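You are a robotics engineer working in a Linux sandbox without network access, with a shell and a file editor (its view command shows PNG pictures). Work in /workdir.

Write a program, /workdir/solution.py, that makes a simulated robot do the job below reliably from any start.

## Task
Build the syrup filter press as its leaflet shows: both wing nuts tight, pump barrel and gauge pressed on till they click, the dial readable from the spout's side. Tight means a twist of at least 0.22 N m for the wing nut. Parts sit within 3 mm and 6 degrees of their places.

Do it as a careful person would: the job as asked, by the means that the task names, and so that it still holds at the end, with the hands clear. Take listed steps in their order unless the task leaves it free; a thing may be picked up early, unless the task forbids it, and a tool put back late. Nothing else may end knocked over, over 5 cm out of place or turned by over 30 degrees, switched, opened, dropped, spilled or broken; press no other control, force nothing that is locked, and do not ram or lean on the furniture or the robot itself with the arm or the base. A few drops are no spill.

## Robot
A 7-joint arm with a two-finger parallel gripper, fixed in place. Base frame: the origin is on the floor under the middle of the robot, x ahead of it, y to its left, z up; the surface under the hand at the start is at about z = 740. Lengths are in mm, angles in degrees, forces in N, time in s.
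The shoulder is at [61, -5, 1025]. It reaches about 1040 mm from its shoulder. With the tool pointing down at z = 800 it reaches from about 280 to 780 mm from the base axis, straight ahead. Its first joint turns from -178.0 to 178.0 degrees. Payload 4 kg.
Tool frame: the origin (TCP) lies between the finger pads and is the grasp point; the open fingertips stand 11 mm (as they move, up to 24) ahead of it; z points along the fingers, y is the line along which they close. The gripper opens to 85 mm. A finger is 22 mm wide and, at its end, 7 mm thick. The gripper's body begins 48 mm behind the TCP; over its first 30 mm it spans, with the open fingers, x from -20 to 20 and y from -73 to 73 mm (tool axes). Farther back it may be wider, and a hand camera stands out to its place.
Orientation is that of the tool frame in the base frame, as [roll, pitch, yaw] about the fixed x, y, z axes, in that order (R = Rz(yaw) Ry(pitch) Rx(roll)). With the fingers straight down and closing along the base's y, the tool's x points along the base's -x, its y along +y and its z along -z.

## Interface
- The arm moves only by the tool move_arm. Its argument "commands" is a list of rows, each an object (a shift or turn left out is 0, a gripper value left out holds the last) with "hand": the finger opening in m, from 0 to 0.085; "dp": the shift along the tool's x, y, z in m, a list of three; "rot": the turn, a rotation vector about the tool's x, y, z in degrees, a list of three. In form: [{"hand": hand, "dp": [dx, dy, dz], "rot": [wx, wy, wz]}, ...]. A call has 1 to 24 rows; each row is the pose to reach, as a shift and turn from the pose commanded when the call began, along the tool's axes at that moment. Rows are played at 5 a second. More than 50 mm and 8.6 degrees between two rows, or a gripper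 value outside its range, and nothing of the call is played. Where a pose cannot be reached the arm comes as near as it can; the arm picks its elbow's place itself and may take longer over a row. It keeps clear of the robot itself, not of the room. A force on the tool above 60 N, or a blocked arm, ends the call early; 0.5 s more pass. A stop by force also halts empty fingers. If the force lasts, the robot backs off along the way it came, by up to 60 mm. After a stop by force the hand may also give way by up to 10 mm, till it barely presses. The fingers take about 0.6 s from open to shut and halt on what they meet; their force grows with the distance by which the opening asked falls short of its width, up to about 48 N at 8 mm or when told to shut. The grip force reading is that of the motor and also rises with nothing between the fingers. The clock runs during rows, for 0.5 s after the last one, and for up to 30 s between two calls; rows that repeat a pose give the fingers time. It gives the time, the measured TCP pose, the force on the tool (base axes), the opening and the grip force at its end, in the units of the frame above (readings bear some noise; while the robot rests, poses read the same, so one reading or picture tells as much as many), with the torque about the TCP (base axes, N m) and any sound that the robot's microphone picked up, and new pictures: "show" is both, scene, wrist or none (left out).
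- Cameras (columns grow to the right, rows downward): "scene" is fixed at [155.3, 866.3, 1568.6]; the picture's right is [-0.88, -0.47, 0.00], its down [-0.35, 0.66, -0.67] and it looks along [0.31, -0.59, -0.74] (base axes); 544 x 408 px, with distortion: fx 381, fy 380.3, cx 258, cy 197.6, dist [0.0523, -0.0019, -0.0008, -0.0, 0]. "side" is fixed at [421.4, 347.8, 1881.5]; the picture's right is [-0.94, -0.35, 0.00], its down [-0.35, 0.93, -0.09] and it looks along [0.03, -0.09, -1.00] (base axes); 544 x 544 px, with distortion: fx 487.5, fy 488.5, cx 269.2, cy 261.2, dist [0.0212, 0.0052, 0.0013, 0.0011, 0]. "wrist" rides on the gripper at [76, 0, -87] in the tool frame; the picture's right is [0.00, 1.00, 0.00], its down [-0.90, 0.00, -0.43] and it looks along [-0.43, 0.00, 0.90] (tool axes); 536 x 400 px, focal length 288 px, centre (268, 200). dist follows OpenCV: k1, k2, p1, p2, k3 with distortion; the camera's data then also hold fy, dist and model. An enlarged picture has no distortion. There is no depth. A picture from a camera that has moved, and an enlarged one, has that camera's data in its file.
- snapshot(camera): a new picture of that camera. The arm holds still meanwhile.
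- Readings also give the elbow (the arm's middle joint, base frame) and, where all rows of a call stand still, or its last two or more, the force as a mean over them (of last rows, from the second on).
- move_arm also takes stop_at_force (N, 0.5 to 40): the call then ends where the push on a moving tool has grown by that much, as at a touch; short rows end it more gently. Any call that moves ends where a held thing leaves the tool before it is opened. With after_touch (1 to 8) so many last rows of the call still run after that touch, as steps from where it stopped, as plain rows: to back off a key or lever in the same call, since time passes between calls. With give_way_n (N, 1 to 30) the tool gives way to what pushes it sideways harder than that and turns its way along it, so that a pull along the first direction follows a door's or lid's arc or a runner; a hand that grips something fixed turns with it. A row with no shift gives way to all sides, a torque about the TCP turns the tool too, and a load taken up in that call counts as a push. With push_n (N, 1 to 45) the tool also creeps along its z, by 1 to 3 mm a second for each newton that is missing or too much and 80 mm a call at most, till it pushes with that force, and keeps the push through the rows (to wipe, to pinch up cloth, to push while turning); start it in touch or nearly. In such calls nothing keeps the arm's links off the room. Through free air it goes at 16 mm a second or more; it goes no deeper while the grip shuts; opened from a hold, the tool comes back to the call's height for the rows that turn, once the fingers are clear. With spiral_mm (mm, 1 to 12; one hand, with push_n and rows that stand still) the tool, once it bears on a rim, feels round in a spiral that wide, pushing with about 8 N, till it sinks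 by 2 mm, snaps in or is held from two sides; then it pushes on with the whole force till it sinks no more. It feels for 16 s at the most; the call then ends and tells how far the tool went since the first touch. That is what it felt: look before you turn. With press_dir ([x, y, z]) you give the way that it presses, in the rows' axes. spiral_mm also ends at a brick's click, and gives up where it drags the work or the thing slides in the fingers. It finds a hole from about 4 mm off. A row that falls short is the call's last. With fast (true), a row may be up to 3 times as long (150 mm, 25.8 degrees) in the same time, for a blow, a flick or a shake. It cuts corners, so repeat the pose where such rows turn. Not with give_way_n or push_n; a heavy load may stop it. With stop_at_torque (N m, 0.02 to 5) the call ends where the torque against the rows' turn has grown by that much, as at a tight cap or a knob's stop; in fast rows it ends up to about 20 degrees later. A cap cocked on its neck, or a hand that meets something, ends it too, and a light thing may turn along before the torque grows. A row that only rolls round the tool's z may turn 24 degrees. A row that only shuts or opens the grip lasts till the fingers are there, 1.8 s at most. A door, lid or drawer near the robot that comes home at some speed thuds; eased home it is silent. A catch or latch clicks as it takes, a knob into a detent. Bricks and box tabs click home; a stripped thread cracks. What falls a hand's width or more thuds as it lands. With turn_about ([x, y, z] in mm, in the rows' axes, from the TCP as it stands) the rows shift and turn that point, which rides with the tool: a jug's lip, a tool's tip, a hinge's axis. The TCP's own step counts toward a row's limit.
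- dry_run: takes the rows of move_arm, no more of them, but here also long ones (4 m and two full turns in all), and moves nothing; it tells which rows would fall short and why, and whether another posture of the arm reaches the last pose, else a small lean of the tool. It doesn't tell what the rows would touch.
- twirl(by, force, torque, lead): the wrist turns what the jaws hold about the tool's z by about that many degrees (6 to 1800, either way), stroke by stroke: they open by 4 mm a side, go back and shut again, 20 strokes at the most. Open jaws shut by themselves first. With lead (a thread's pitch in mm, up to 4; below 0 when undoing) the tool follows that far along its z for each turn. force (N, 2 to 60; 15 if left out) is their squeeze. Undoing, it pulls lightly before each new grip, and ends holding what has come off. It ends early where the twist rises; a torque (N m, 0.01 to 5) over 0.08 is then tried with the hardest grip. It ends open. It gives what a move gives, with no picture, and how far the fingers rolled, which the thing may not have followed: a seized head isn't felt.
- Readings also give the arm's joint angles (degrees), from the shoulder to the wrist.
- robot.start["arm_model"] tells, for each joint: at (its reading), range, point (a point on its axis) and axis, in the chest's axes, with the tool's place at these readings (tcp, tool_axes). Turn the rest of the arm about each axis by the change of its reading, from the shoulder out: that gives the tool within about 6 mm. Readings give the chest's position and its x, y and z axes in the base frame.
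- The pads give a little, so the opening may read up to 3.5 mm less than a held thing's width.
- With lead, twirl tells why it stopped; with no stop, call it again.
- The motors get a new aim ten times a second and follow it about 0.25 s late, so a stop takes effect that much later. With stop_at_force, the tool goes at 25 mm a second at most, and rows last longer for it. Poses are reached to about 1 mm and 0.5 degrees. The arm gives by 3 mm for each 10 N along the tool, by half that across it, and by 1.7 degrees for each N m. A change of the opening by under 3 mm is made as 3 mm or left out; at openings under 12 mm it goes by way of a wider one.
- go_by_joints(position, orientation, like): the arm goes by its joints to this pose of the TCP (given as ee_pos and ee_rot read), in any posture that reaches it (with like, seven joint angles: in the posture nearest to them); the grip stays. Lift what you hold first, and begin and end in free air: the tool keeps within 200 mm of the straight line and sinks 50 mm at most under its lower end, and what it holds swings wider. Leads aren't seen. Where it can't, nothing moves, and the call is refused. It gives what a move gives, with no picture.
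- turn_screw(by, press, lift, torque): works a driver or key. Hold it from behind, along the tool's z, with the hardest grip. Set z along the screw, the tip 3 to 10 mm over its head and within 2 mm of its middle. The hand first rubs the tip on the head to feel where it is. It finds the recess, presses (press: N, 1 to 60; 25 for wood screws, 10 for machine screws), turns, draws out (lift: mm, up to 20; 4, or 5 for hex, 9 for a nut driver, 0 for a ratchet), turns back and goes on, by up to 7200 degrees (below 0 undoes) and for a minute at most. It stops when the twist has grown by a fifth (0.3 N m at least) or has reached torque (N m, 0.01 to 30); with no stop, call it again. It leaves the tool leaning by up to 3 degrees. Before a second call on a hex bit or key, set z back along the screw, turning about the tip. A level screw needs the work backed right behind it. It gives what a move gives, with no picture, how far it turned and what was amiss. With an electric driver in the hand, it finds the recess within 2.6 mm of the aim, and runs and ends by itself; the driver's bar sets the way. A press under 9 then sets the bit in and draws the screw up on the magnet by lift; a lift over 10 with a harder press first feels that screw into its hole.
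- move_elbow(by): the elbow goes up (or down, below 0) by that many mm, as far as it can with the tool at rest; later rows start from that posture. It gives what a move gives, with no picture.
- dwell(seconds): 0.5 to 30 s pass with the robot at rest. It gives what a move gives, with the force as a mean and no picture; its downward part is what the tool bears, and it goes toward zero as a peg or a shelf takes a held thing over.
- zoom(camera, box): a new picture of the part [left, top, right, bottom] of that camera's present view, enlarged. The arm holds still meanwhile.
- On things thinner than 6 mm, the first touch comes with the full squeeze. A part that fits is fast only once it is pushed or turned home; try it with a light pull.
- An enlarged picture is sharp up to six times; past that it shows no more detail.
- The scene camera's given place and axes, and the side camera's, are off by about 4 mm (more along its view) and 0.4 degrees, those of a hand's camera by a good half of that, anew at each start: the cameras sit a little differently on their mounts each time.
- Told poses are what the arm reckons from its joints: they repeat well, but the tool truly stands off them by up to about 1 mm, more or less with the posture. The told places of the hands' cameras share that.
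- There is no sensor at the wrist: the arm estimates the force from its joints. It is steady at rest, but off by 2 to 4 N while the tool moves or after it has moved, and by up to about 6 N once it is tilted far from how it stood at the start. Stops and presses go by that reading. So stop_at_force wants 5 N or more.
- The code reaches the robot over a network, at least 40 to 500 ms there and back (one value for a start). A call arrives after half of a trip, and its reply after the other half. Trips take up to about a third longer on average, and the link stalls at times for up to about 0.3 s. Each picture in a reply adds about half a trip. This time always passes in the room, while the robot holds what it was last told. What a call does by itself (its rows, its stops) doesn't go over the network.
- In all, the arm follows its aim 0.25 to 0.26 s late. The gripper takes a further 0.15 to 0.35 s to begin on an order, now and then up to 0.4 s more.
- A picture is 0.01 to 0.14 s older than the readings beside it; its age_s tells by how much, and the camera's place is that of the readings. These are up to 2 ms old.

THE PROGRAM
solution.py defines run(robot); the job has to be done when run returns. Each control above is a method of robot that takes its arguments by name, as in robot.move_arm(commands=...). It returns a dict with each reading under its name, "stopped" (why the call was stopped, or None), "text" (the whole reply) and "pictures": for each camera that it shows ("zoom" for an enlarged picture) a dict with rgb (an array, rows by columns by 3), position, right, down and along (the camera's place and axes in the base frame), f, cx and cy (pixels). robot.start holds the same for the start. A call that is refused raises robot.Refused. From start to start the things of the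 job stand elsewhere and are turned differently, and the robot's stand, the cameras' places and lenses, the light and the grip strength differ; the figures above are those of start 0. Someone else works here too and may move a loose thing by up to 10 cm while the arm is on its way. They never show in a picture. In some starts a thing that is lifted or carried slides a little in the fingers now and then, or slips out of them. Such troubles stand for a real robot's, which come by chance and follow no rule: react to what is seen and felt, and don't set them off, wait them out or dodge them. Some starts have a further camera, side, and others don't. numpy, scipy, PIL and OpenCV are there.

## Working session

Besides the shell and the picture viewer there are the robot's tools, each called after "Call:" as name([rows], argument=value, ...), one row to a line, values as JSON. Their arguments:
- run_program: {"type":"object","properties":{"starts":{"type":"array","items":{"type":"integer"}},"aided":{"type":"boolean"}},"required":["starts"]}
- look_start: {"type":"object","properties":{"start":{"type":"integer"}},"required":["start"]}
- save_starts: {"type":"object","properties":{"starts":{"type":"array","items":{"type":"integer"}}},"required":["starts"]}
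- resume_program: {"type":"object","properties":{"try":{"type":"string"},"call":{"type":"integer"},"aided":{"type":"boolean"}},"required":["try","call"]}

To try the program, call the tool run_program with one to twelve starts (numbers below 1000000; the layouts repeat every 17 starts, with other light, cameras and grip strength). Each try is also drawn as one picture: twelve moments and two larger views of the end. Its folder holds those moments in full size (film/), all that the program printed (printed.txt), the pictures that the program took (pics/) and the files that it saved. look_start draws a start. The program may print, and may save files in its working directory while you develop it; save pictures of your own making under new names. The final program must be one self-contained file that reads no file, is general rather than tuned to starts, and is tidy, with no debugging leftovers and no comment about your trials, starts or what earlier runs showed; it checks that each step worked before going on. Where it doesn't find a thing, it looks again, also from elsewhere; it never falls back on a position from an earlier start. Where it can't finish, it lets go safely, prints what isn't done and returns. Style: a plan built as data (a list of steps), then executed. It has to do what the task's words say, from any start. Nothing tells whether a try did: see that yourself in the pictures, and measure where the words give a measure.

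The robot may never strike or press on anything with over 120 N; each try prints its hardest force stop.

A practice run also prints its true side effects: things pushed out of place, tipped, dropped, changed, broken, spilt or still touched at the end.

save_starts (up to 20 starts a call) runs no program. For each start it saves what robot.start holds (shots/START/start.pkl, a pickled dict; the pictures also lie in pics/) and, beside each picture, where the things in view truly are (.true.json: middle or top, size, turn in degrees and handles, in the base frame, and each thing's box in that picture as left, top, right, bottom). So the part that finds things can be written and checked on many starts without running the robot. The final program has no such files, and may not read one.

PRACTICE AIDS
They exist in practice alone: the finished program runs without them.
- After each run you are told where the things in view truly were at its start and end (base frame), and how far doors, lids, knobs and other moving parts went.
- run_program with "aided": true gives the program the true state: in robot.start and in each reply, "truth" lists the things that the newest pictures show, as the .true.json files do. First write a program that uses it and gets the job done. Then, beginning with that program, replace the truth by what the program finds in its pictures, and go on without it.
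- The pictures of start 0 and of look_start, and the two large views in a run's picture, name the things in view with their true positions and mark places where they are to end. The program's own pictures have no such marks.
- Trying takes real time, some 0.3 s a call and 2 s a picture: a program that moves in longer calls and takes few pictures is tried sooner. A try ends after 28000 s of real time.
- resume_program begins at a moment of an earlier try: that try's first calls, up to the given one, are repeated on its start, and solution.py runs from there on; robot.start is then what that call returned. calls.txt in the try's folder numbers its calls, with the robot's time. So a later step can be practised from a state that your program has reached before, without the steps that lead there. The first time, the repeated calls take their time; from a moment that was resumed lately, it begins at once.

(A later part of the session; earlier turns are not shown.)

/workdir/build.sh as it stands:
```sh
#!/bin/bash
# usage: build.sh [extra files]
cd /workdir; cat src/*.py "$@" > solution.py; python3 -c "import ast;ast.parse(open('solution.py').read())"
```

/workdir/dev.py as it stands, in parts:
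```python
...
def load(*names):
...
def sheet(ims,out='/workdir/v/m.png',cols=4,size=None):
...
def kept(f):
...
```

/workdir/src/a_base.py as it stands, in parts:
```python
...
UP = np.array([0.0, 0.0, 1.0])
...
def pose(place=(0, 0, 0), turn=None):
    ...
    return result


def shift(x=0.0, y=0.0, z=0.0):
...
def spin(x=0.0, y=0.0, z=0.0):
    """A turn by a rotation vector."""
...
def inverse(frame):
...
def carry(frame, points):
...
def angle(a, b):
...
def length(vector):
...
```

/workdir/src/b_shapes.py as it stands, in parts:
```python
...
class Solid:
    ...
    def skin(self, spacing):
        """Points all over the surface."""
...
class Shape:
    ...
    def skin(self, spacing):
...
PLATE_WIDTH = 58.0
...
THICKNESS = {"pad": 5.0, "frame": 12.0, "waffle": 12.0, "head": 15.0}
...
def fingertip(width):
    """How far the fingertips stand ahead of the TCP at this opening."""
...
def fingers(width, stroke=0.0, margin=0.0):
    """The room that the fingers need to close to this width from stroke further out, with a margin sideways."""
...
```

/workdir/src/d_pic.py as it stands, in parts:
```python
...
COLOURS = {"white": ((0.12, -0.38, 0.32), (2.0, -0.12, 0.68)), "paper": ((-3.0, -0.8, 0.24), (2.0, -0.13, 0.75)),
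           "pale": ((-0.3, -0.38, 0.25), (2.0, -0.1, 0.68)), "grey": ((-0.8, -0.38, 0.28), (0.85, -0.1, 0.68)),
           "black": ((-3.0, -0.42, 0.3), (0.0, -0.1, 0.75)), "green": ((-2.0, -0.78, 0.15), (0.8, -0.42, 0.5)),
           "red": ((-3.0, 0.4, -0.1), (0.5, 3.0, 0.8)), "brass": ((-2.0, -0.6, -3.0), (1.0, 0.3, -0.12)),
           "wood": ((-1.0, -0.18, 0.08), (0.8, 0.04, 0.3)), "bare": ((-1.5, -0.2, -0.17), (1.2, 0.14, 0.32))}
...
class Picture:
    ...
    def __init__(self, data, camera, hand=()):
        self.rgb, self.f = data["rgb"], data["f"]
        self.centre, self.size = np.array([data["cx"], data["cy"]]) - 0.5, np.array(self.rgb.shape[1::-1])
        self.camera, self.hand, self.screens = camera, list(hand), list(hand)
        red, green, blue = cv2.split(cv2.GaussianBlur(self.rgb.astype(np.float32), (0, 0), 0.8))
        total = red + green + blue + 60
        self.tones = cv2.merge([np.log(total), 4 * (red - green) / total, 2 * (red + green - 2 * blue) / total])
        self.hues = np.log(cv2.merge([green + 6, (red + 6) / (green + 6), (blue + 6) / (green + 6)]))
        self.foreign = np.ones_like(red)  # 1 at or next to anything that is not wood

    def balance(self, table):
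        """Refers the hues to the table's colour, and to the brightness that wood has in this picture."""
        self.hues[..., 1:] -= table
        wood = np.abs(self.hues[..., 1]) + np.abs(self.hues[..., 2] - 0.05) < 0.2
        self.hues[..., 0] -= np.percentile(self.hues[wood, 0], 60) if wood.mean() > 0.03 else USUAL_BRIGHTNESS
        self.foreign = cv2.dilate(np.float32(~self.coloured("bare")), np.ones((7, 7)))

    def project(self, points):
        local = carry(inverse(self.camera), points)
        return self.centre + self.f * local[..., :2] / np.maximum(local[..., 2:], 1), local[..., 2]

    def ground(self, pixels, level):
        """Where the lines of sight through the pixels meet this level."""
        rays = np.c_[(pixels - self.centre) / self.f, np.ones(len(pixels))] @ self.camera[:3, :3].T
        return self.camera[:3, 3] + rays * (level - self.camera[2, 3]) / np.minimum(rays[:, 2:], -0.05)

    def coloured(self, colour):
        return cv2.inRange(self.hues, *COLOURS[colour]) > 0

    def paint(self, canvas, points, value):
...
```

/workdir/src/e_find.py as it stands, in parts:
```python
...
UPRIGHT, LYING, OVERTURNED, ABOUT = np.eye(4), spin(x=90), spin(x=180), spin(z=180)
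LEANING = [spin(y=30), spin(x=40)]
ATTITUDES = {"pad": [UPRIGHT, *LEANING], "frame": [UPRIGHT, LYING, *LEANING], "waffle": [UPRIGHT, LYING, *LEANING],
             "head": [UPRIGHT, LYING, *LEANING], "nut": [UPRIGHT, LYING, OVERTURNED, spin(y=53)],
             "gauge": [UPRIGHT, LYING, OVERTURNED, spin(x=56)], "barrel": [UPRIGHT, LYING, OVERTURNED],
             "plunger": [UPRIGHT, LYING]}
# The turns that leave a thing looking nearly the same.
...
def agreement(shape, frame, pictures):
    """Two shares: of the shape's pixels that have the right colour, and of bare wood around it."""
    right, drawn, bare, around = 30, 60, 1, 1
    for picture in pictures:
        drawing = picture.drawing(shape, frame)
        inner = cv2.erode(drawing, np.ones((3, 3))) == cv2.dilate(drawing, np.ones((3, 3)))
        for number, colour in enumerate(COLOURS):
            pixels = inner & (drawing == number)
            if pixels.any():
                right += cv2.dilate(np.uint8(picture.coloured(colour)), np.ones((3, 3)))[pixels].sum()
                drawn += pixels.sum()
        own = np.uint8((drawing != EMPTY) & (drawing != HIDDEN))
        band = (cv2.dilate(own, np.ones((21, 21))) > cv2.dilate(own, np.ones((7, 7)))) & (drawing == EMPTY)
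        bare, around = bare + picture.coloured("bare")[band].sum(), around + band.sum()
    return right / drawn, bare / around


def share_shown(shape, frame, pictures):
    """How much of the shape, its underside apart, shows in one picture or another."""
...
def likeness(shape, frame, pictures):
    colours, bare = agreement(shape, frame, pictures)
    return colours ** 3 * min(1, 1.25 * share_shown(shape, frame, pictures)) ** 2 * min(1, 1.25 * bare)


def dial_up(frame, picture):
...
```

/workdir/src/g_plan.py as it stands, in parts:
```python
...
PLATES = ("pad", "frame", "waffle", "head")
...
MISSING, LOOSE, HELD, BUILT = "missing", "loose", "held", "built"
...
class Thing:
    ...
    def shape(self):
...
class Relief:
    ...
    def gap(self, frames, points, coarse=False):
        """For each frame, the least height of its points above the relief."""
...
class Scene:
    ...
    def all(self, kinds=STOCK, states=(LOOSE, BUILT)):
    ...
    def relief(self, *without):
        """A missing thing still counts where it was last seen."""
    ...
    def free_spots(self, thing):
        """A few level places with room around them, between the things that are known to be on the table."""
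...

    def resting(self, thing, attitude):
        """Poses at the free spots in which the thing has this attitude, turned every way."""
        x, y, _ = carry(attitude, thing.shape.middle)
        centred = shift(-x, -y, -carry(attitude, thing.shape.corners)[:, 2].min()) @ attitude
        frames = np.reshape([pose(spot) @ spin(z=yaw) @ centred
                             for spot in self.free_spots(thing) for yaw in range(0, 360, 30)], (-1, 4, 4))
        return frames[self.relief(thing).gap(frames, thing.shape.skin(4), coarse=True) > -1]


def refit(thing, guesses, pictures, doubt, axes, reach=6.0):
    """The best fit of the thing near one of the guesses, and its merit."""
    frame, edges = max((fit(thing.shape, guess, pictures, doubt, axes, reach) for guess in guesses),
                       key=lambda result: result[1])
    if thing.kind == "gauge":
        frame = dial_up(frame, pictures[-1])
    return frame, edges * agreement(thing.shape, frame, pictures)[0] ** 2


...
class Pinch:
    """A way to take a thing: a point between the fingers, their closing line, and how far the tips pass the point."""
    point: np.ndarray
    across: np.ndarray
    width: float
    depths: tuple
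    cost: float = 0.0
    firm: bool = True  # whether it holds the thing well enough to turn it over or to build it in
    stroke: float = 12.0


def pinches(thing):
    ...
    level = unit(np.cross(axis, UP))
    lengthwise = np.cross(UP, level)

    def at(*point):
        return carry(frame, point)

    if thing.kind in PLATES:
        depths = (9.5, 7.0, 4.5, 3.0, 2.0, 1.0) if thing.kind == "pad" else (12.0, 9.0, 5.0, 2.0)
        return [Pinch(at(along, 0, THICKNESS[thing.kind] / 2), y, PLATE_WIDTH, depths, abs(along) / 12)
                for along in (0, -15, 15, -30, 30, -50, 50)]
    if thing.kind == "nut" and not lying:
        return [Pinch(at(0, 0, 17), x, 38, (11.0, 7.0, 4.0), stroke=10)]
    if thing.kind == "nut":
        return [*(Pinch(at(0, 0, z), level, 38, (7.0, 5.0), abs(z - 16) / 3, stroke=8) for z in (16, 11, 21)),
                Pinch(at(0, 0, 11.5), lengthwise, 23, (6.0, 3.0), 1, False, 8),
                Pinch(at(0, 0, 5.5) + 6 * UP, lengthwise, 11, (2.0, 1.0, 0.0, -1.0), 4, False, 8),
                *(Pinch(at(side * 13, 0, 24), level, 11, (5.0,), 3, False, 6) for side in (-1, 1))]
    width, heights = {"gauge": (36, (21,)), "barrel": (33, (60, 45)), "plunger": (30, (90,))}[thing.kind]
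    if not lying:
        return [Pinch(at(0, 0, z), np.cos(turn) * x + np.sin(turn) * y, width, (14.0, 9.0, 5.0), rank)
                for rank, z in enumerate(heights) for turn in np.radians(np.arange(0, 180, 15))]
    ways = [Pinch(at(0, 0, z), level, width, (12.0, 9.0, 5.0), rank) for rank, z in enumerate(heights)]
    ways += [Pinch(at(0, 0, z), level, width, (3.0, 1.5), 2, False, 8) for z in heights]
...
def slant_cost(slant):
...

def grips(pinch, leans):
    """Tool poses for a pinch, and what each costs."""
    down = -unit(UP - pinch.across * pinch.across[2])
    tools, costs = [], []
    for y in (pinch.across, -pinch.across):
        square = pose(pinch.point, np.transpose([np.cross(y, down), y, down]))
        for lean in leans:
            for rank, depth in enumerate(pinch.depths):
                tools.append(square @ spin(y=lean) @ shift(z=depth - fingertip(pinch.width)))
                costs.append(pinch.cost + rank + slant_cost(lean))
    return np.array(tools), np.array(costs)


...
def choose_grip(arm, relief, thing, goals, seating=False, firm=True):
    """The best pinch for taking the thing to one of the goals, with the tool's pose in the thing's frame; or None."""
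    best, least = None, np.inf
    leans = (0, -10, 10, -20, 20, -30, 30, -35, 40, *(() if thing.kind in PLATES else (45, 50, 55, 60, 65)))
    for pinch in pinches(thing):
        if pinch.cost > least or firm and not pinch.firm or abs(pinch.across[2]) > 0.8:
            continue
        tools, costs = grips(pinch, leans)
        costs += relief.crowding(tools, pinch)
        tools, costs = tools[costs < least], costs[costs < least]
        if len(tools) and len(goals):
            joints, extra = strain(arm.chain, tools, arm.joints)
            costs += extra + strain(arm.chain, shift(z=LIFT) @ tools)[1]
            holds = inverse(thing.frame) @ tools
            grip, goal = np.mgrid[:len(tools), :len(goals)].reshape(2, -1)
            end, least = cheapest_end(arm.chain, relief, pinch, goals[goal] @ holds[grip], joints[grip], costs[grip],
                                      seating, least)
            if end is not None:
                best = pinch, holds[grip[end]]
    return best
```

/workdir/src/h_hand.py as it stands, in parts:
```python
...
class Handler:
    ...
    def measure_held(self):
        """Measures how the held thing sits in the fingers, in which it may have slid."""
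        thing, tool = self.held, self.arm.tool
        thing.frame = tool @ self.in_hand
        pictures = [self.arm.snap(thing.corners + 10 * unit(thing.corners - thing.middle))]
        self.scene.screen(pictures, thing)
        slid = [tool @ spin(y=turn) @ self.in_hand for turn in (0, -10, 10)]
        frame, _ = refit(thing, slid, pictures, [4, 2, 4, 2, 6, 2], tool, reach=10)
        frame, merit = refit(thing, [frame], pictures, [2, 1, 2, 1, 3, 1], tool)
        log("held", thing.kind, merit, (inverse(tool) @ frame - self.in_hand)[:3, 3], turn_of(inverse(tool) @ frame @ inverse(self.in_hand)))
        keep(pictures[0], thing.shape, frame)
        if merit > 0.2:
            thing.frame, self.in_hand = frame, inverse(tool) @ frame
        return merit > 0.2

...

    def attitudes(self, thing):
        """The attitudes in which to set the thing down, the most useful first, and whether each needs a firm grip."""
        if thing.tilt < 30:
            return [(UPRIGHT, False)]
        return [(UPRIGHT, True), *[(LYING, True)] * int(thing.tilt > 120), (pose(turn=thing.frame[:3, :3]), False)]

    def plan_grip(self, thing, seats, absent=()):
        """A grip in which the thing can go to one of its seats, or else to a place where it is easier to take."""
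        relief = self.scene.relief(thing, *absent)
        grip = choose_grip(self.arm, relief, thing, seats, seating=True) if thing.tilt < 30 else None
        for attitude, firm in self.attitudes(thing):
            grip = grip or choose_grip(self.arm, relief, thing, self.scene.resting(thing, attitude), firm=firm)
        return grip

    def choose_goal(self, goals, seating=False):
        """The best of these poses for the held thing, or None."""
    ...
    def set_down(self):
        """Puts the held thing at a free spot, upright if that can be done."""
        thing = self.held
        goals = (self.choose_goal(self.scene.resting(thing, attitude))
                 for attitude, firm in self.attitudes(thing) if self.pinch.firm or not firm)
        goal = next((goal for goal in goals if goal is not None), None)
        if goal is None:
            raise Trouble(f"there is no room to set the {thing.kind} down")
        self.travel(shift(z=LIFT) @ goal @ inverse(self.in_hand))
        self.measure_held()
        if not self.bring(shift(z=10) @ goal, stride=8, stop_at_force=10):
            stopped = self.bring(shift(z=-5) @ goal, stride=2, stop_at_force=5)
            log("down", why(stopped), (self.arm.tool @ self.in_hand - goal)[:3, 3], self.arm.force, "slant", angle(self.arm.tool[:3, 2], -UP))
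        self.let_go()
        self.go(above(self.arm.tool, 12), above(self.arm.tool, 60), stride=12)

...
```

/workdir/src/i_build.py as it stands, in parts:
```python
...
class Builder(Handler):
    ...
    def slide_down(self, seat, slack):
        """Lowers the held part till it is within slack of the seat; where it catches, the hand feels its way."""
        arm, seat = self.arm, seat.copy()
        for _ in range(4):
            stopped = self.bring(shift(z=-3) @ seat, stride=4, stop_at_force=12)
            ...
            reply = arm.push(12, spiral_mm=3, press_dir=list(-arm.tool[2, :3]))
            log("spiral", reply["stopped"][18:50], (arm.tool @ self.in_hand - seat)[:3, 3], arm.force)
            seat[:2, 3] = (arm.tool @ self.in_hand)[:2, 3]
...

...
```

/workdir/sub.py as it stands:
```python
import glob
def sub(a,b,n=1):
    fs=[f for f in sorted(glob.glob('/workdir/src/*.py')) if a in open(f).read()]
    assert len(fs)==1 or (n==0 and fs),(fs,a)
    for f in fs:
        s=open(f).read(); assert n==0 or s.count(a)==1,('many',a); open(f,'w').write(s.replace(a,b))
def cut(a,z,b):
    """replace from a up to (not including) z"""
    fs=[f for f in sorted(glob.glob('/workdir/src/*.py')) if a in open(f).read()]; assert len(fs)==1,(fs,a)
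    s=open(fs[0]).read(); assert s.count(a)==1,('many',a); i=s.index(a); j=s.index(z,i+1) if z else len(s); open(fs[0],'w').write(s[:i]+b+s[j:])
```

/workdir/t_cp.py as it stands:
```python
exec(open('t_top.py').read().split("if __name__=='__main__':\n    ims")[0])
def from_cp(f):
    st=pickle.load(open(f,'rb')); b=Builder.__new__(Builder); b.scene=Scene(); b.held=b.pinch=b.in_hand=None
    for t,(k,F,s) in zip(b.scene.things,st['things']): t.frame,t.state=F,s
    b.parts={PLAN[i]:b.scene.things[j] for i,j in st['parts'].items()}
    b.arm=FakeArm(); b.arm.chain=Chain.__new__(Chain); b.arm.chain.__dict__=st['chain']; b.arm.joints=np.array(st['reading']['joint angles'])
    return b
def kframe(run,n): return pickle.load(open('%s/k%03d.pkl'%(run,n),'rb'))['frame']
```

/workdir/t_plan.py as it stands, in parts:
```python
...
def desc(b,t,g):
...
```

View /workdir/v/a.png

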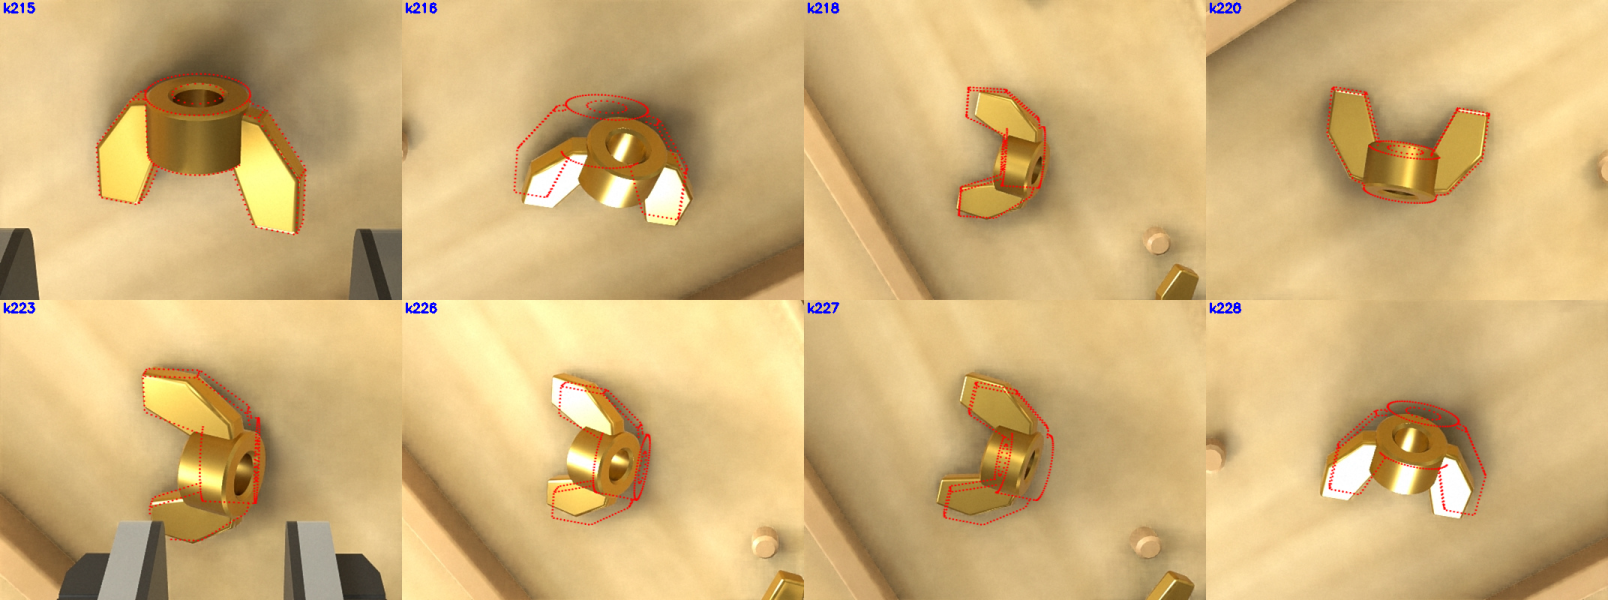

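View /workdir/v/m.png

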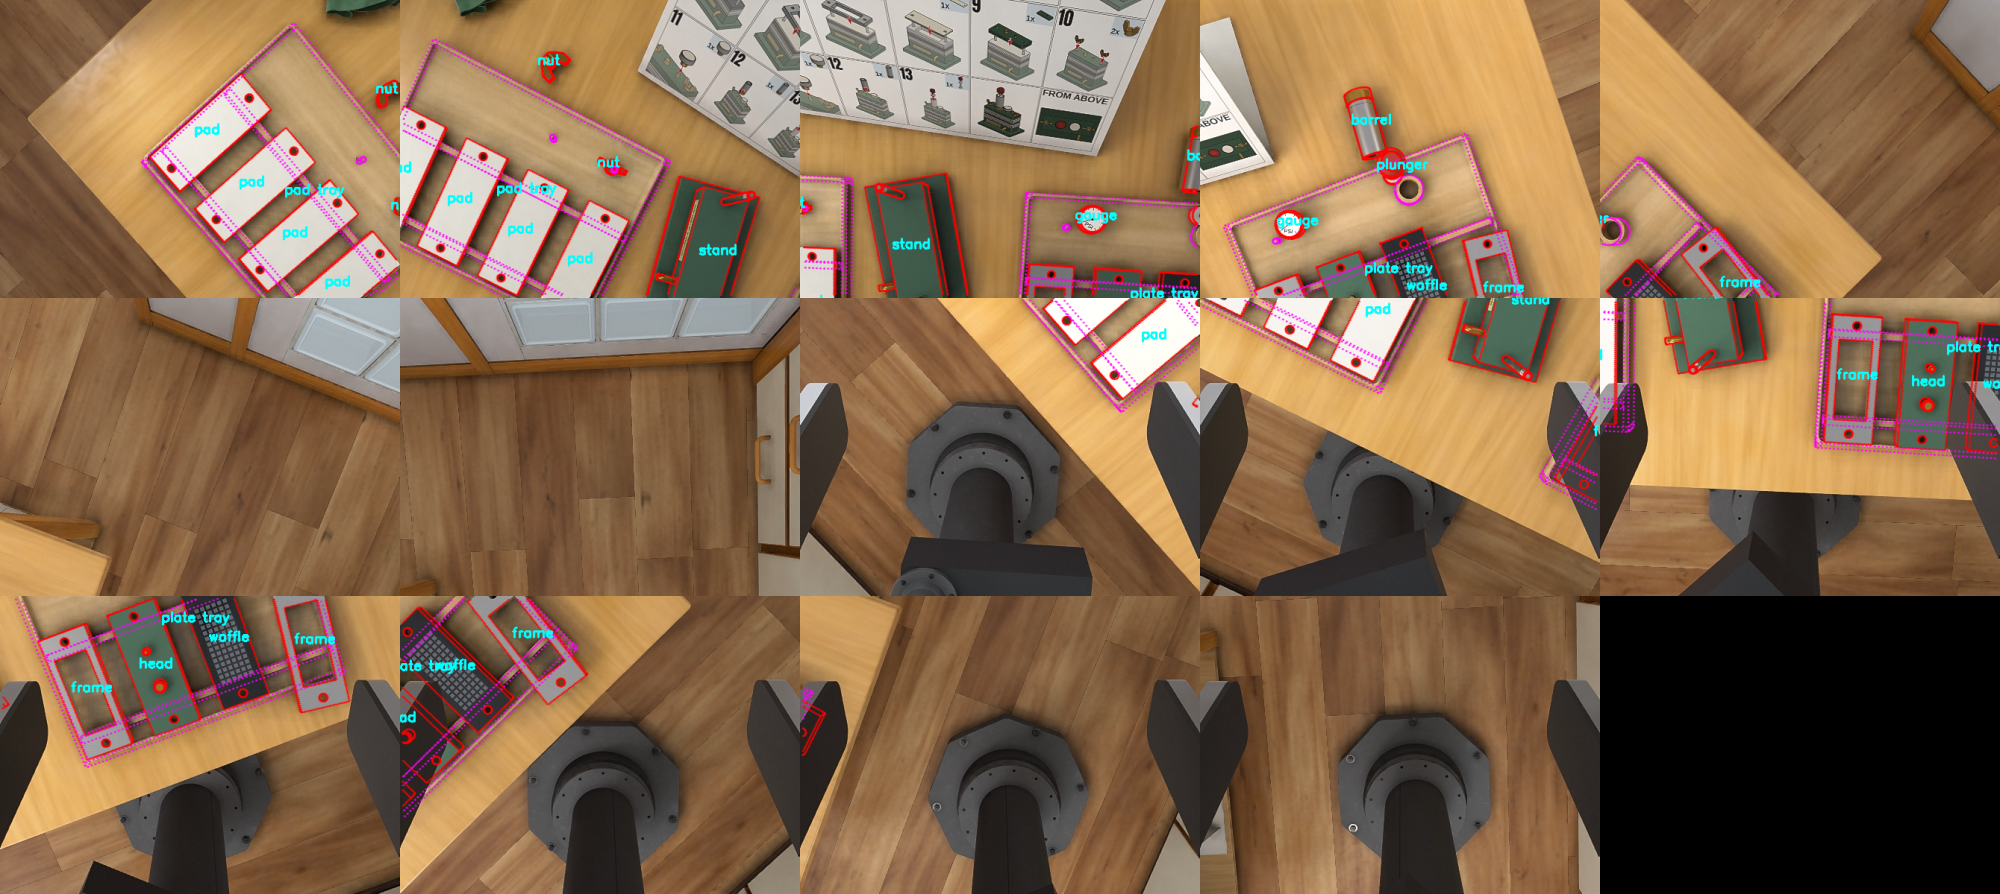

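```bash
cd /workdir; export OMP_NUM_THREADS=1; python3 - <<'E'
from sub import *
sub('''reply["stopped"][18:50]''','''str(reply["stopped"])[18:50]''')
sub('''             "head": [UPRIGHT, LYING, *LEANING], "nut": [UPRIGHT, LYING, OVERTURNED, spin(y=53)],
''','''             "head": [UPRIGHT, LYING, *LEANING],
             "nut": [UPRIGHT, LYING, LYING @ spin(z=20), LYING @ spin(z=-20), spin(x=118), OVERTURNED, spin(y=53)],
''')
sub('''                right += cv2.dilate(np.uint8(picture.coloured(colour)), np.ones((3, 3)))[pixels].sum()
''','''                glare = 0.6 * picture.coloured("white") if colour == "brass" else 0
                right += cv2.dilate(np.float32(picture.coloured(colour) + glare), np.ones((3, 3)))[pixels].sum()
''')
sub('''    colours, bare = agreement(shape, frame, pictures)
    return colours ** 3 * min(1, 1.25 * share_shown(shape, frame, pictures)) ** 2 * min(1, 1.25 * bare)
''','''    colours, bare = agreement(shape, frame, pictures)
    shown = share_shown(shape, frame, pictures) / (0.8 if shape.radius < 150 else 0.4)
    return colours ** 3 * min(1, shown) ** 2 * min(1, 1.25 * bare)
''')
sub('''        return [*(Pinch(at(0, 0, z), level, 38, (7.0, 5.0), abs(z - 16) / 3, stroke=8) for z in (16, 11, 21)),
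''','''        droop = 19 * abs(x[2]) * UP  # the fingers have to reach the lower wing
        return [*(Pinch(at(0, 0, z) - droop, level, 38, (7.0, 5.0, 3.5, 2.5, 1.8, 1.2, 0.6), abs(z - 16) / 3, stroke=8,
                        leans=(0, -10, 10, -20, 20)) for z in (16, 13, 19)),
''')
sub('''    stroke: float = 12.0
''','''    stroke: float = 12.0
    leans: tuple = (0, -10, 10, -20, 20, -30, 30, -35, 40, 45, 50, 55, 60, 65)
''')
sub('''        return [Pinch(at(along, 0, THICKNESS[thing.kind] / 2), y, PLATE_WIDTH, depths, abs(along) / 12)
''','''        return [Pinch(at(along, 0, THICKNESS[thing.kind] / 2), y, PLATE_WIDTH, depths, abs(along) / 12,
                      leans=Pinch.leans[:9])
''')
sub('''def grips(pinch, leans):''','''def grips(pinch):''')
sub('''        for lean in leans:
            for rank, depth in enumerate(pinch.depths):
                tools.append(square @ spin(y=lean) @ shift(z=depth - fingertip(pinch.width)))
                costs.append(pinch.cost + rank + slant_cost(lean))''','''        for lean in pinch.leans:
            for depth in pinch.depths:
                tools.append(square @ spin(y=lean) @ shift(z=depth - fingertip(pinch.width)))
                costs.append(pinch.cost + 4 * (1 - (depth + 2) / (pinch.depths[0] + 2)) + slant_cost(lean))''')
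sub('''    leans = (0, -10, 10, -20, 20, -30, 30, -35, 40, *(() if thing.kind in PLATES else (45, 50, 55, 60, 65)))
''','')
sub('''grips(pinch, leans)''','''grips(pinch)''')
cut('''    def resting(self, thing, attitude):''','''def refit(''','''    def resting(self, thing, attitudes):
        """Poses at the free spots in which the thing has one of these attitudes, turned every way."""
        frames, spots = [], self.free_spots(thing)
        for attitude in attitudes:
            x, y, _ = carry(attitude, thing.shape.middle)
            centred = shift(-x, -y, -carry(attitude, thing.shape.corners)[:, 2].min()) @ attitude
            frames += [pose(spot) @ spin(z=yaw) @ centred for spot in spots for yaw in range(0, 360, 30)]
        frames = np.reshape(frames, (-1, 4, 4))
        return frames[self.relief(thing).gap(frames, thing.shape.skin(4), coarse=True) > -1]


''')
cut('''    def attitudes(self, thing):''','''    def plan_grip(''','''    def attitudes(self, thing):
        """Sets of attitudes in which to set the thing down, the most useful first, and whether each needs a firm grip.

        A nut that is let go at a slight tilt tips onto its foot.
        """
        if thing.tilt < 30 and thing is not self.held:
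            return [([UPRIGHT], False)]
        upright = [spin(x=-22), spin(x=22)] if thing.kind == "nut" and thing.tilt > 30 else [UPRIGHT]
        flat = [([LYING, LYING @ ABOUT], True)] if thing.tilt > 105 else []
        return [(upright, True), *flat, ([pose(turn=thing.frame[:3, :3])], False)]

''')
sub('''        for attitude, firm in self.attitudes(thing):
            grip = grip or choose_grip(self.arm, relief, thing, self.scene.resting(thing, attitude), firm=firm)''','''        for attitudes, firm in self.attitudes(thing):
            grip = grip or choose_grip(self.arm, relief, thing, self.scene.resting(thing, attitudes), firm=firm)''')
sub('''        goals = (self.choose_goal(self.scene.resting(thing, attitude))
                 for attitude, firm in self.attitudes(thing) if self.pinch.firm or not firm)''','''        goals = (self.choose_goal(self.scene.resting(thing, attitudes))
                 for attitudes, firm in self.attitudes(thing) if self.pinch.firm or not firm)''')
sub('''        relief = self.scene.relief(thing, *absent)
''','''        relief = self.scene.relief(thing, *absent)
        sunk = -relief.gap(thing.frame, thing.shape.corners)[0]
        if 0 < sunk < 3:  # it cannot lie deeper than what bears it
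            thing.frame = shift(z=sunk) @ thing.frame
''')
sub('''        slid = [tool @ spin(y=turn) @ self.in_hand for turn in (0, -10, 10)]
''','''        pivot = shift(z=fingertip(self.pinch.width) - 6)
        slid = [tool @ pivot @ spin(y=turn) @ inverse(pivot) @ self.in_hand for turn in (0, -12, 12, -25, 25)]
''')
sub('''        if thing.tilt < 30 and thing is not self.held:
''','''        if thing.tilt < 30:
''')
sub('''if thing.kind == "nut" and thing.tilt > 30 else [UPRIGHT]''','''if thing.kind == "nut" else [UPRIGHT]''')
E
cat > /tmp/a.py <<'E'
exec(open('t_cp.py').read())
for r,cp,ns in (('runs/016_start18',8,(77,83,89,215)),('runs/016_start19',9,(103,109,113,127))):
    b=from_cp(r+'/cp_%d.pkl'%cp)
    for n in ns:
        F=kframe(r,n); t=min(b.scene.all(('nut',),(LOOSE,)),key=lambda t:length(t.middle-F[:3,3])); t.frame=F
        t0=time.time(); g=b.plan_grip(t,()); T=t.frame@g[1]
        b.held,b.pinch,b.in_hand=t,g[0],inverse(g[1]); t.state=HELD
        for a,f in b.attitudes(t):
            goal=b.choose_goal(b.scene.resting(t,a))
            if goal is not None: break
        print(n,'tilt %.0f roll %.0f'%(t.tilt,90-angle(F[:3,0],UP)),desc(b,t,g),'low %.1f'%carry(T,fingers(38).corners)[:,2].min(),'raised %.1f'%(t.frame-F)[2,3],'-> tilt %.0f slant %.0f'%(angle(goal[:3,2],UP),angle((goal@g[1])[:3,2],-UP)),'%.1fs'%(time.time()-t0))
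        b.held=None; t.state=LOOSE
E
python3 /tmp/a.py; cat t_k.py
```

```text
77 tilt 92 roll 9 w38/19 low 746.6 raised 1.2 -> tilt 22 slant 51 1.1s
83 tilt 91 roll 17 w38/10 low 746.5 raised 2.9 -> tilt 22 slant 60 0.8s
89 tilt 91 roll 18 w38/10 low 746.8 raised 2.4 -> tilt 22 slant 60 0.9s
215 tilt 90 roll 20 w38/10 low 746.5 raised 1.2 -> tilt 22 slant 59 0.7s
103 tilt 90 roll 19 w11*/0 low 755.8 raised 1.5 -> tilt 90 slant 0 1.5s
109 tilt 89 roll 19 w38/9 low 746.6 raised 0.6 -> tilt 22 slant 58 0.7s
113 tilt 89 roll 19 w38/9 low 746.1 raised 0.9 -> tilt 22 slant 58 0.7s
127 tilt 118 roll 1 w38/9 low 746.9 raised 0.0 -> tilt 90 slant 18 1.3s
# full search on kept pictures: t_k.py run n [n..]   (joint with a+b)
from dev import *
load('a_base','b_shapes','c_kin','d_pic','e_find','g_plan')
run=sorted(glob.glob('runs/*'+sys.argv[1]))[-1]; ims=[]
for n in sys.argv[2:]:
    K=[kept('%s/k%03d.pkl'%(run,int(i))) for i in n.split('+')]; d=K[-1][1]; P=[k[0] for k in K]; k=d['kind']; mid=carry(d['frame'],SHAPES[k].middle)
    S=Search(k,SHAPES[k],P); t0=time.time(); R=[(S.sharpened(F),F) for F in S.guesses(lambda p:length((p-mid)[:2])<80)+[d['frame']]]
    print(n,k,'%.1fs'%(time.time()-t0))
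    for (m,F),G0 in R: print('   %.2f'%m,F[:3,3],'%.1f'%angle(F[:3,2],UP),' from',G0[:3,3],'%.0f'%angle(G0[:3,2],UP))
    ims+=[overlay(p,[(SHAPES[k],max(R,key=lambda r:r[0][0])[0][1],(255,0,0))]) for p in P]
sheet(ims,cols=3,size=(420,313))
```

```bash
cd /workdir; export OMP_NUM_THREADS=1; python3 t_k.py 016_start18 216+217 218+219 226+227 228+229 | awk '/nut/{print; n=0; next} {if ($1>0.25) print}'; python3 t_k.py 016_start19 118+119 106+107 | awk '/nut/{print; n=0; next} {if ($1>0.25) print}'; cat t_find.py
```

```text
216+217 nut 0.5s
218+219 nut 1.3s
   0.33 [485.98 397.38 760.1 ] 117.0  from [486.68 397.78 761.11] 118
226+227 nut 1.4s
   0.47 [489.05 397.05 757.81] 118.3  from [490.42 398.52 761.11] 118
   0.30 [490.65 395.57 749.83] 93.4  from [491.6  392.77 752.54] 94
228+229 nut 0.5s
118+119 nut 1.2s
   0.62 [430.38 481.79 758.03] 117.9  from [431.03 481.3  761.11] 118
   0.43 [429.34 482.04 752.87] 91.2  from [430.44 482.14 757.  ] 90
   0.45 [429.2  482.08 752.51] 90.9  from [430.53 482.26 757.  ] 90
   0.37 [429.39 482.13 753.05] 91.3  from [430.27 482.5  757.  ] 90
   0.46 [429.21 482.09 752.56] 90.9  from [429.22 482.11 752.5 ] 91
106+107 nut 1.5s
   0.59 [431.48 476.7  753.53] 89.0  from [430.85 478.05 757.  ] 90
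   0.43 [431.19 477.3  754.72] 88.4  from [432.61 477.3  757.  ] 90
   0.28 [431.85 475.63 758.87] 107.7  from [432.41 475.69 761.11] 118
   0.59 [431.45 476.71 753.51] 89.1  from [431.5  476.69 753.55] 89
from dev import *
load('a_base','b_shapes','c_kin','d_pic','e_find','g_plan')
D=datasets(); cal=pickle.load(open('cal.pkl','rb'))
NM=dict(NAMES); NM.update({'press plate tray':'plate tray','filter pad tray':'pad tray'})
MER={}
def log(*a):
    if a[0]=='search' and len(a)>3: MER[tuple(a[3].round(2))]=a[2]
def keep(*a): pass
def mk(p,st):
    q=told(p,cal.get(st,np.eye(4))); q.hand=[(fingers(85),p['tool'],1.0),(hand(85,True),p['tool'],2.0)]; q.screens=list(q.hand); return q
def survey(st):
    d=data(D[st]); pics=[mk(p,st) for p in d['pics'] if p['tag']=='survey']
    hue=table_hue(pics)
    for p in pics: p.balance(hue)
    return d,pics,hue
if __name__=='__main__':
  for st in map(int,sys.argv[1:]):
    d,pics,hue=survey(st); out='%d %s'%(st,hue); T0=time.time()
    sc=Scene(); sc.take_stock(pics,(.45,.3,.1))
    for t in sc.things:
        k=t.kind
        if t.state==MISSING: out+='\n  %s NONE'%k; continue
        F=t.frame; m=MER[tuple(F[:3,3].round(2))]
        tr=[u for u in d['truth'] if NM[u['name']]==k]
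        if not tr: continue
        u=min(tr,key=lambda u:length(u['centre']-t.middle))
        e=t.middle-u['centre']; ye=wrap(heading(F[:3,0])-u['yaw']); ye=ye if k in('stand','head','pad tray','plate tray','leaflet','barrel') and u['tilt']+(k!='barrel')*90>60 else 0 if k in('gauge','plunger','barrel') else wrap(2*ye)/2
        bad=length(e[:2])>6 or abs(e[2])>6 or abs(ye)>6 or abs(t.tilt-u['tilt'])>6 or m<.25
        if bad or len(sys.argv)==2: out+='\n  %-10s m%.2f d%s yaw %.0f tilt %.0f/%d'%(k,m,(t.middle-u['centre']).round(1),wrap(heading(F[:3,0])-u['yaw']),t.tilt,u['tilt'])
    if len(sys.argv)==2: draw_all(pics[0::2]+pics[1::2],sc.all())
    print(out,'total %.0f'%(time.time()-T0))
```

```bash
cd /workdir; export OMP_NUM_THREADS=1; python3 t_k.py 016_start18 216+217 228+229; python3 - <<'E'
from dev import *
load('a_base','b_shapes','c_kin','d_pic','e_find','g_plan')
ims=[]
for n in (216,217,228,229):
    p,d=kept('runs/016_start18/k%03d.pkl'%n); ims.append(p.rgb)
for n in (216,217,228,229):
    p,d=kept('runs/016_start18/k%03d.pkl'%n); ims.append(np.uint8(np.dstack([p.coloured('brass'),p.coloured('white'),p.coloured('bare')]))*255)
sheet(ims,cols=4,size=(402,300))
E
```

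```text
216+217 nut 0.5s
   0.09 [487.   396.86 756.01] 49.3  from [488.87 398.08 755.98] 53
   0.08 [491.24 398.26 752.98] 91.9  from [493.85 397.62 753.27] 90
228+229 nut 0.5s
   0.09 [491.03 399.28 756.18] 52.1  from [492.01 399.15 755.98] 53
   0.14 [490.83 395.86 750.6 ] 96.3  from [491.6  392.77 752.54] 94
```

View /workdir/v/m.png

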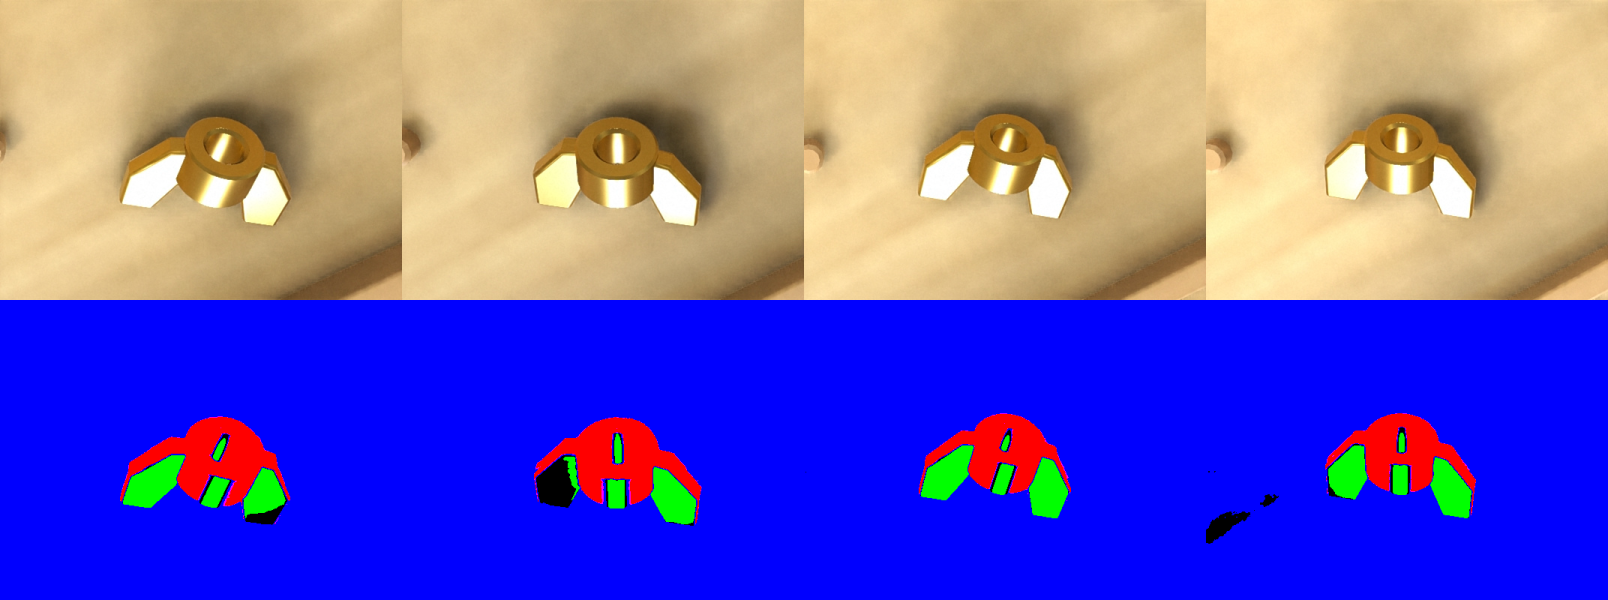

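```bash
cd /workdir; export OMP_NUM_THREADS=1; python3 - <<'E'
from sub import *
sub('''                glare = 0.6 * picture.coloured("white") if colour == "brass" else 0
                right += cv2.dilate(np.float32(picture.coloured(colour) + glare), np.ones((3, 3)))[pixels].sum()
''','''                right += cv2.dilate(np.uint8(picture.coloured(colour)), np.ones((3, 3)))[pixels].sum()
''')
sub('''        self.foreign = cv2.dilate(np.float32(~self.coloured("bare")), np.ones((7, 7)))
''','''        self.foreign = cv2.dilate(np.float32(~self.coloured("bare")), np.ones((7, 7)))
        self.glare = self.glare_on_brass()

    def glare_on_brass(self):
        """The overexposed patches that have brass around them."""
        count, patches = cv2.connectedComponents(np.uint8(self.rgb[..., :2].min(2) > 232))
        inner, outer = (cv2.dilate(np.float32(patches), np.ones((size, size))).astype(int) for size in (3, 7))
        around = outer * (inner == 0)
        brass = np.bincount(around.ravel(), self.coloured("brass").ravel(), count)
        return (brass > 0.3 * np.bincount(around.ravel(), minlength=count))[inner] & (inner > 0)
''')
sub('''        self.foreign = np.ones_like(red)  # 1 at or next to anything that is not wood
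''','''        self.foreign = np.ones_like(red)  # 1 at or next to anything that is not wood
        self.glare = np.zeros(red.shape, bool)
''')
sub('''        return cv2.inRange(self.hues, *COLOURS[colour]) > 0
''','''        found = cv2.inRange(self.hues, *COLOURS[colour]) > 0
        return found | self.glare if colour == "brass" else found
''')
E
python3 t_k.py 016_start18 216+217 228+229 218+219 226+227 | awk '/nut/{print; n=0; next} {if ($1>0.25) print}'; (python3 t_find.py 0 1 3 5 6 7 8 > /tmp/f1.txt & python3 t_find.py 9 10 11 13 14 15 > /tmp/f2.txt; wait); cat /tmp/f1.txt /tmp/f2.txt
```

```text
216+217 nut 1.7s
   0.62 [484.88 397.64 758.04] 120.1  from [486.47 396.8  761.11] 118
228+229 nut 1.7s
   0.62 [488.64 398.05 757.72] 121.0  from [489.93 397.28 761.11] 118
   0.27 [491.34 395.82 748.18] 80.5  from [490.93 396.06 757.  ] 90
218+219 nut 1.4s
   0.54 [485.94 397.36 760.13] 116.9  from [486.12 397.88 761.11] 118
   0.35 [485.72 395.77 753.23] 83.5  from [487.29 397.58 757.  ] 90
   0.33 [485.32 396.11 756.34] 85.6  from [487.19 398.02 757.  ] 90
   0.31 [487.28 395.92 756.56] 96.2  from [488.22 397.49 757.  ] 90
   0.29 [487.39 397.84 752.95] 95.8  from [488.2  399.35 756.46] 93
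226+227 nut 1.4s
   0.59 [489.08 397.12 757.9 ] 118.0  from [490.36 398.85 761.11] 118
   0.37 [490.47 395.47 749.4 ] 92.1  from [491.43 399.23 757.  ] 90
   0.29 [488.54 397.31 757.86] 94.8  from [489.78 397.91 757.  ] 90
   0.32 [490.4  396.57 757.36] 103.7  from [492.43 398.77 757.  ] 90
   0.36 [490.65 395.57 749.83] 93.4  from [491.6  392.77 752.54] 94
0 [ 0.26 -0.46]
  nut        m0.27 d[ 2.4 -2.4  5.4] yaw 174 tilt 55/0 total 47
1 [ 0.29 -0.56]
  gauge      m0.48 d[ 1.8 -1.4  6.3] yaw 109 tilt 2/0 total 42
3 [ 0.22 -0.45]
  nut        m0.66 d[-1.5 -2.6  7.4] yaw 0 tilt 93/90 total 45
5 [ 0.24 -0.48]
  waffle     m0.68 d[-1.7 -1.7 -6.3] yaw -0 tilt 2/0
  plunger    m0.49 d[-2.1 -2.9  7.8] yaw 23 tilt 2/0
  nut        m0.42 d[1.4 1.  1. ] yaw -178 tilt 8/0 total 55
6 [ 0.25 -0.5 ]
  pad        m0.68 d[-2.1  0.7  7.3] yaw 0 tilt 5/0
  barrel     m0.16 d[ 5.1  0.2 -2.5] yaw 88 tilt 1/0 total 59
7 [ 0.26 -0.47]
  waffle     m0.50 d[ -6.4   0.1 -10.6] yaw -180 tilt 8/0
  frame      m0.56 d[-2.8 -1.5 -4.9] yaw -0 tilt 2/10
  gauge      m0.59 d[-3.2 -3.2  2.1] yaw 172 tilt 10/0 total 50
8 [ 0.29 -0.5 ]
  waffle     m0.55 d[ 1.5 -2.2  1.6] yaw -180 tilt 36/0
  gauge      m0.54 d[-0.2  1.  12.4] yaw -159 tilt 4/0 total 51
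9 [ 0.25 -0.49]
  waffle     m0.61 d[-5.6  3.2 -0. ] yaw -0 tilt 46/0
  plunger    m0.71 d[-1.7  1.  -6.7] yaw 161 tilt 1/0 total 43
10 [ 0.24 -0.48]
  plunger    m0.55 d[ 1.3  2.6 -8.3] yaw -76 tilt 0/0
  nut        m0.38 d[ 1.2  0.4 -6.6] yaw -179 tilt 2/0 total 46
11 [ 0.27 -0.5 ]
  head       m0.12 d[-4.  -0.2 -2.4] yaw -0 tilt 37/0
  frame      m0.13 d[-0.7 -2.3  0.5] yaw -180 tilt 2/0 total 65
13 [ 0.25 -0.49]
  pad        m0.77 d[ 1.8 -1.   8.8] yaw -0 tilt 1/0
  pad        m0.73 d[ 1.1 -0.3  7.1] yaw 180 tilt 4/0
  pad        m0.67 d[1.7 0.1 6.9] yaw 180 tilt 0/0
  frame      m0.46 d[ 3.4 -0.4  6.2] yaw -0 tilt 29/17
  barrel     m0.36 d[ 5.1 -1.   6.2] yaw -0 tilt 90/90
  gauge      m0.54 d[1.4 0.4 6.3] yaw 117 tilt 4/0
  nut        m0.63 d[ 0.8 -1.6  7.8] yaw 1 tilt 91/90 total 57
14 [ 0.3  -0.53]
  pad        m0.78 d[ 2.9  3.7 10.2] yaw 0 tilt 3/0
  pad        m0.55 d[4.8 4.6 0.3] yaw 180 tilt 8/0
  pad        m0.51 d[ 2.2  2.8 -4.2] yaw 0 tilt 9/0
  barrel     m0.38 d[7.2 0.2 4.1] yaw -1 tilt 91/90
  nut        m0.61 d[ 4.6  4.7 -2.3] yaw -3 tilt 86/90 total 49
15 [ 0.26 -0.48] total 56
```

```bash
cd /workdir; grep -c "glare_on_brass" src/d_pic.py; ./build.sh x_dev.py; python3 -m pyflakes solution.py 2>/dev/null | head
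```

```text
2
```

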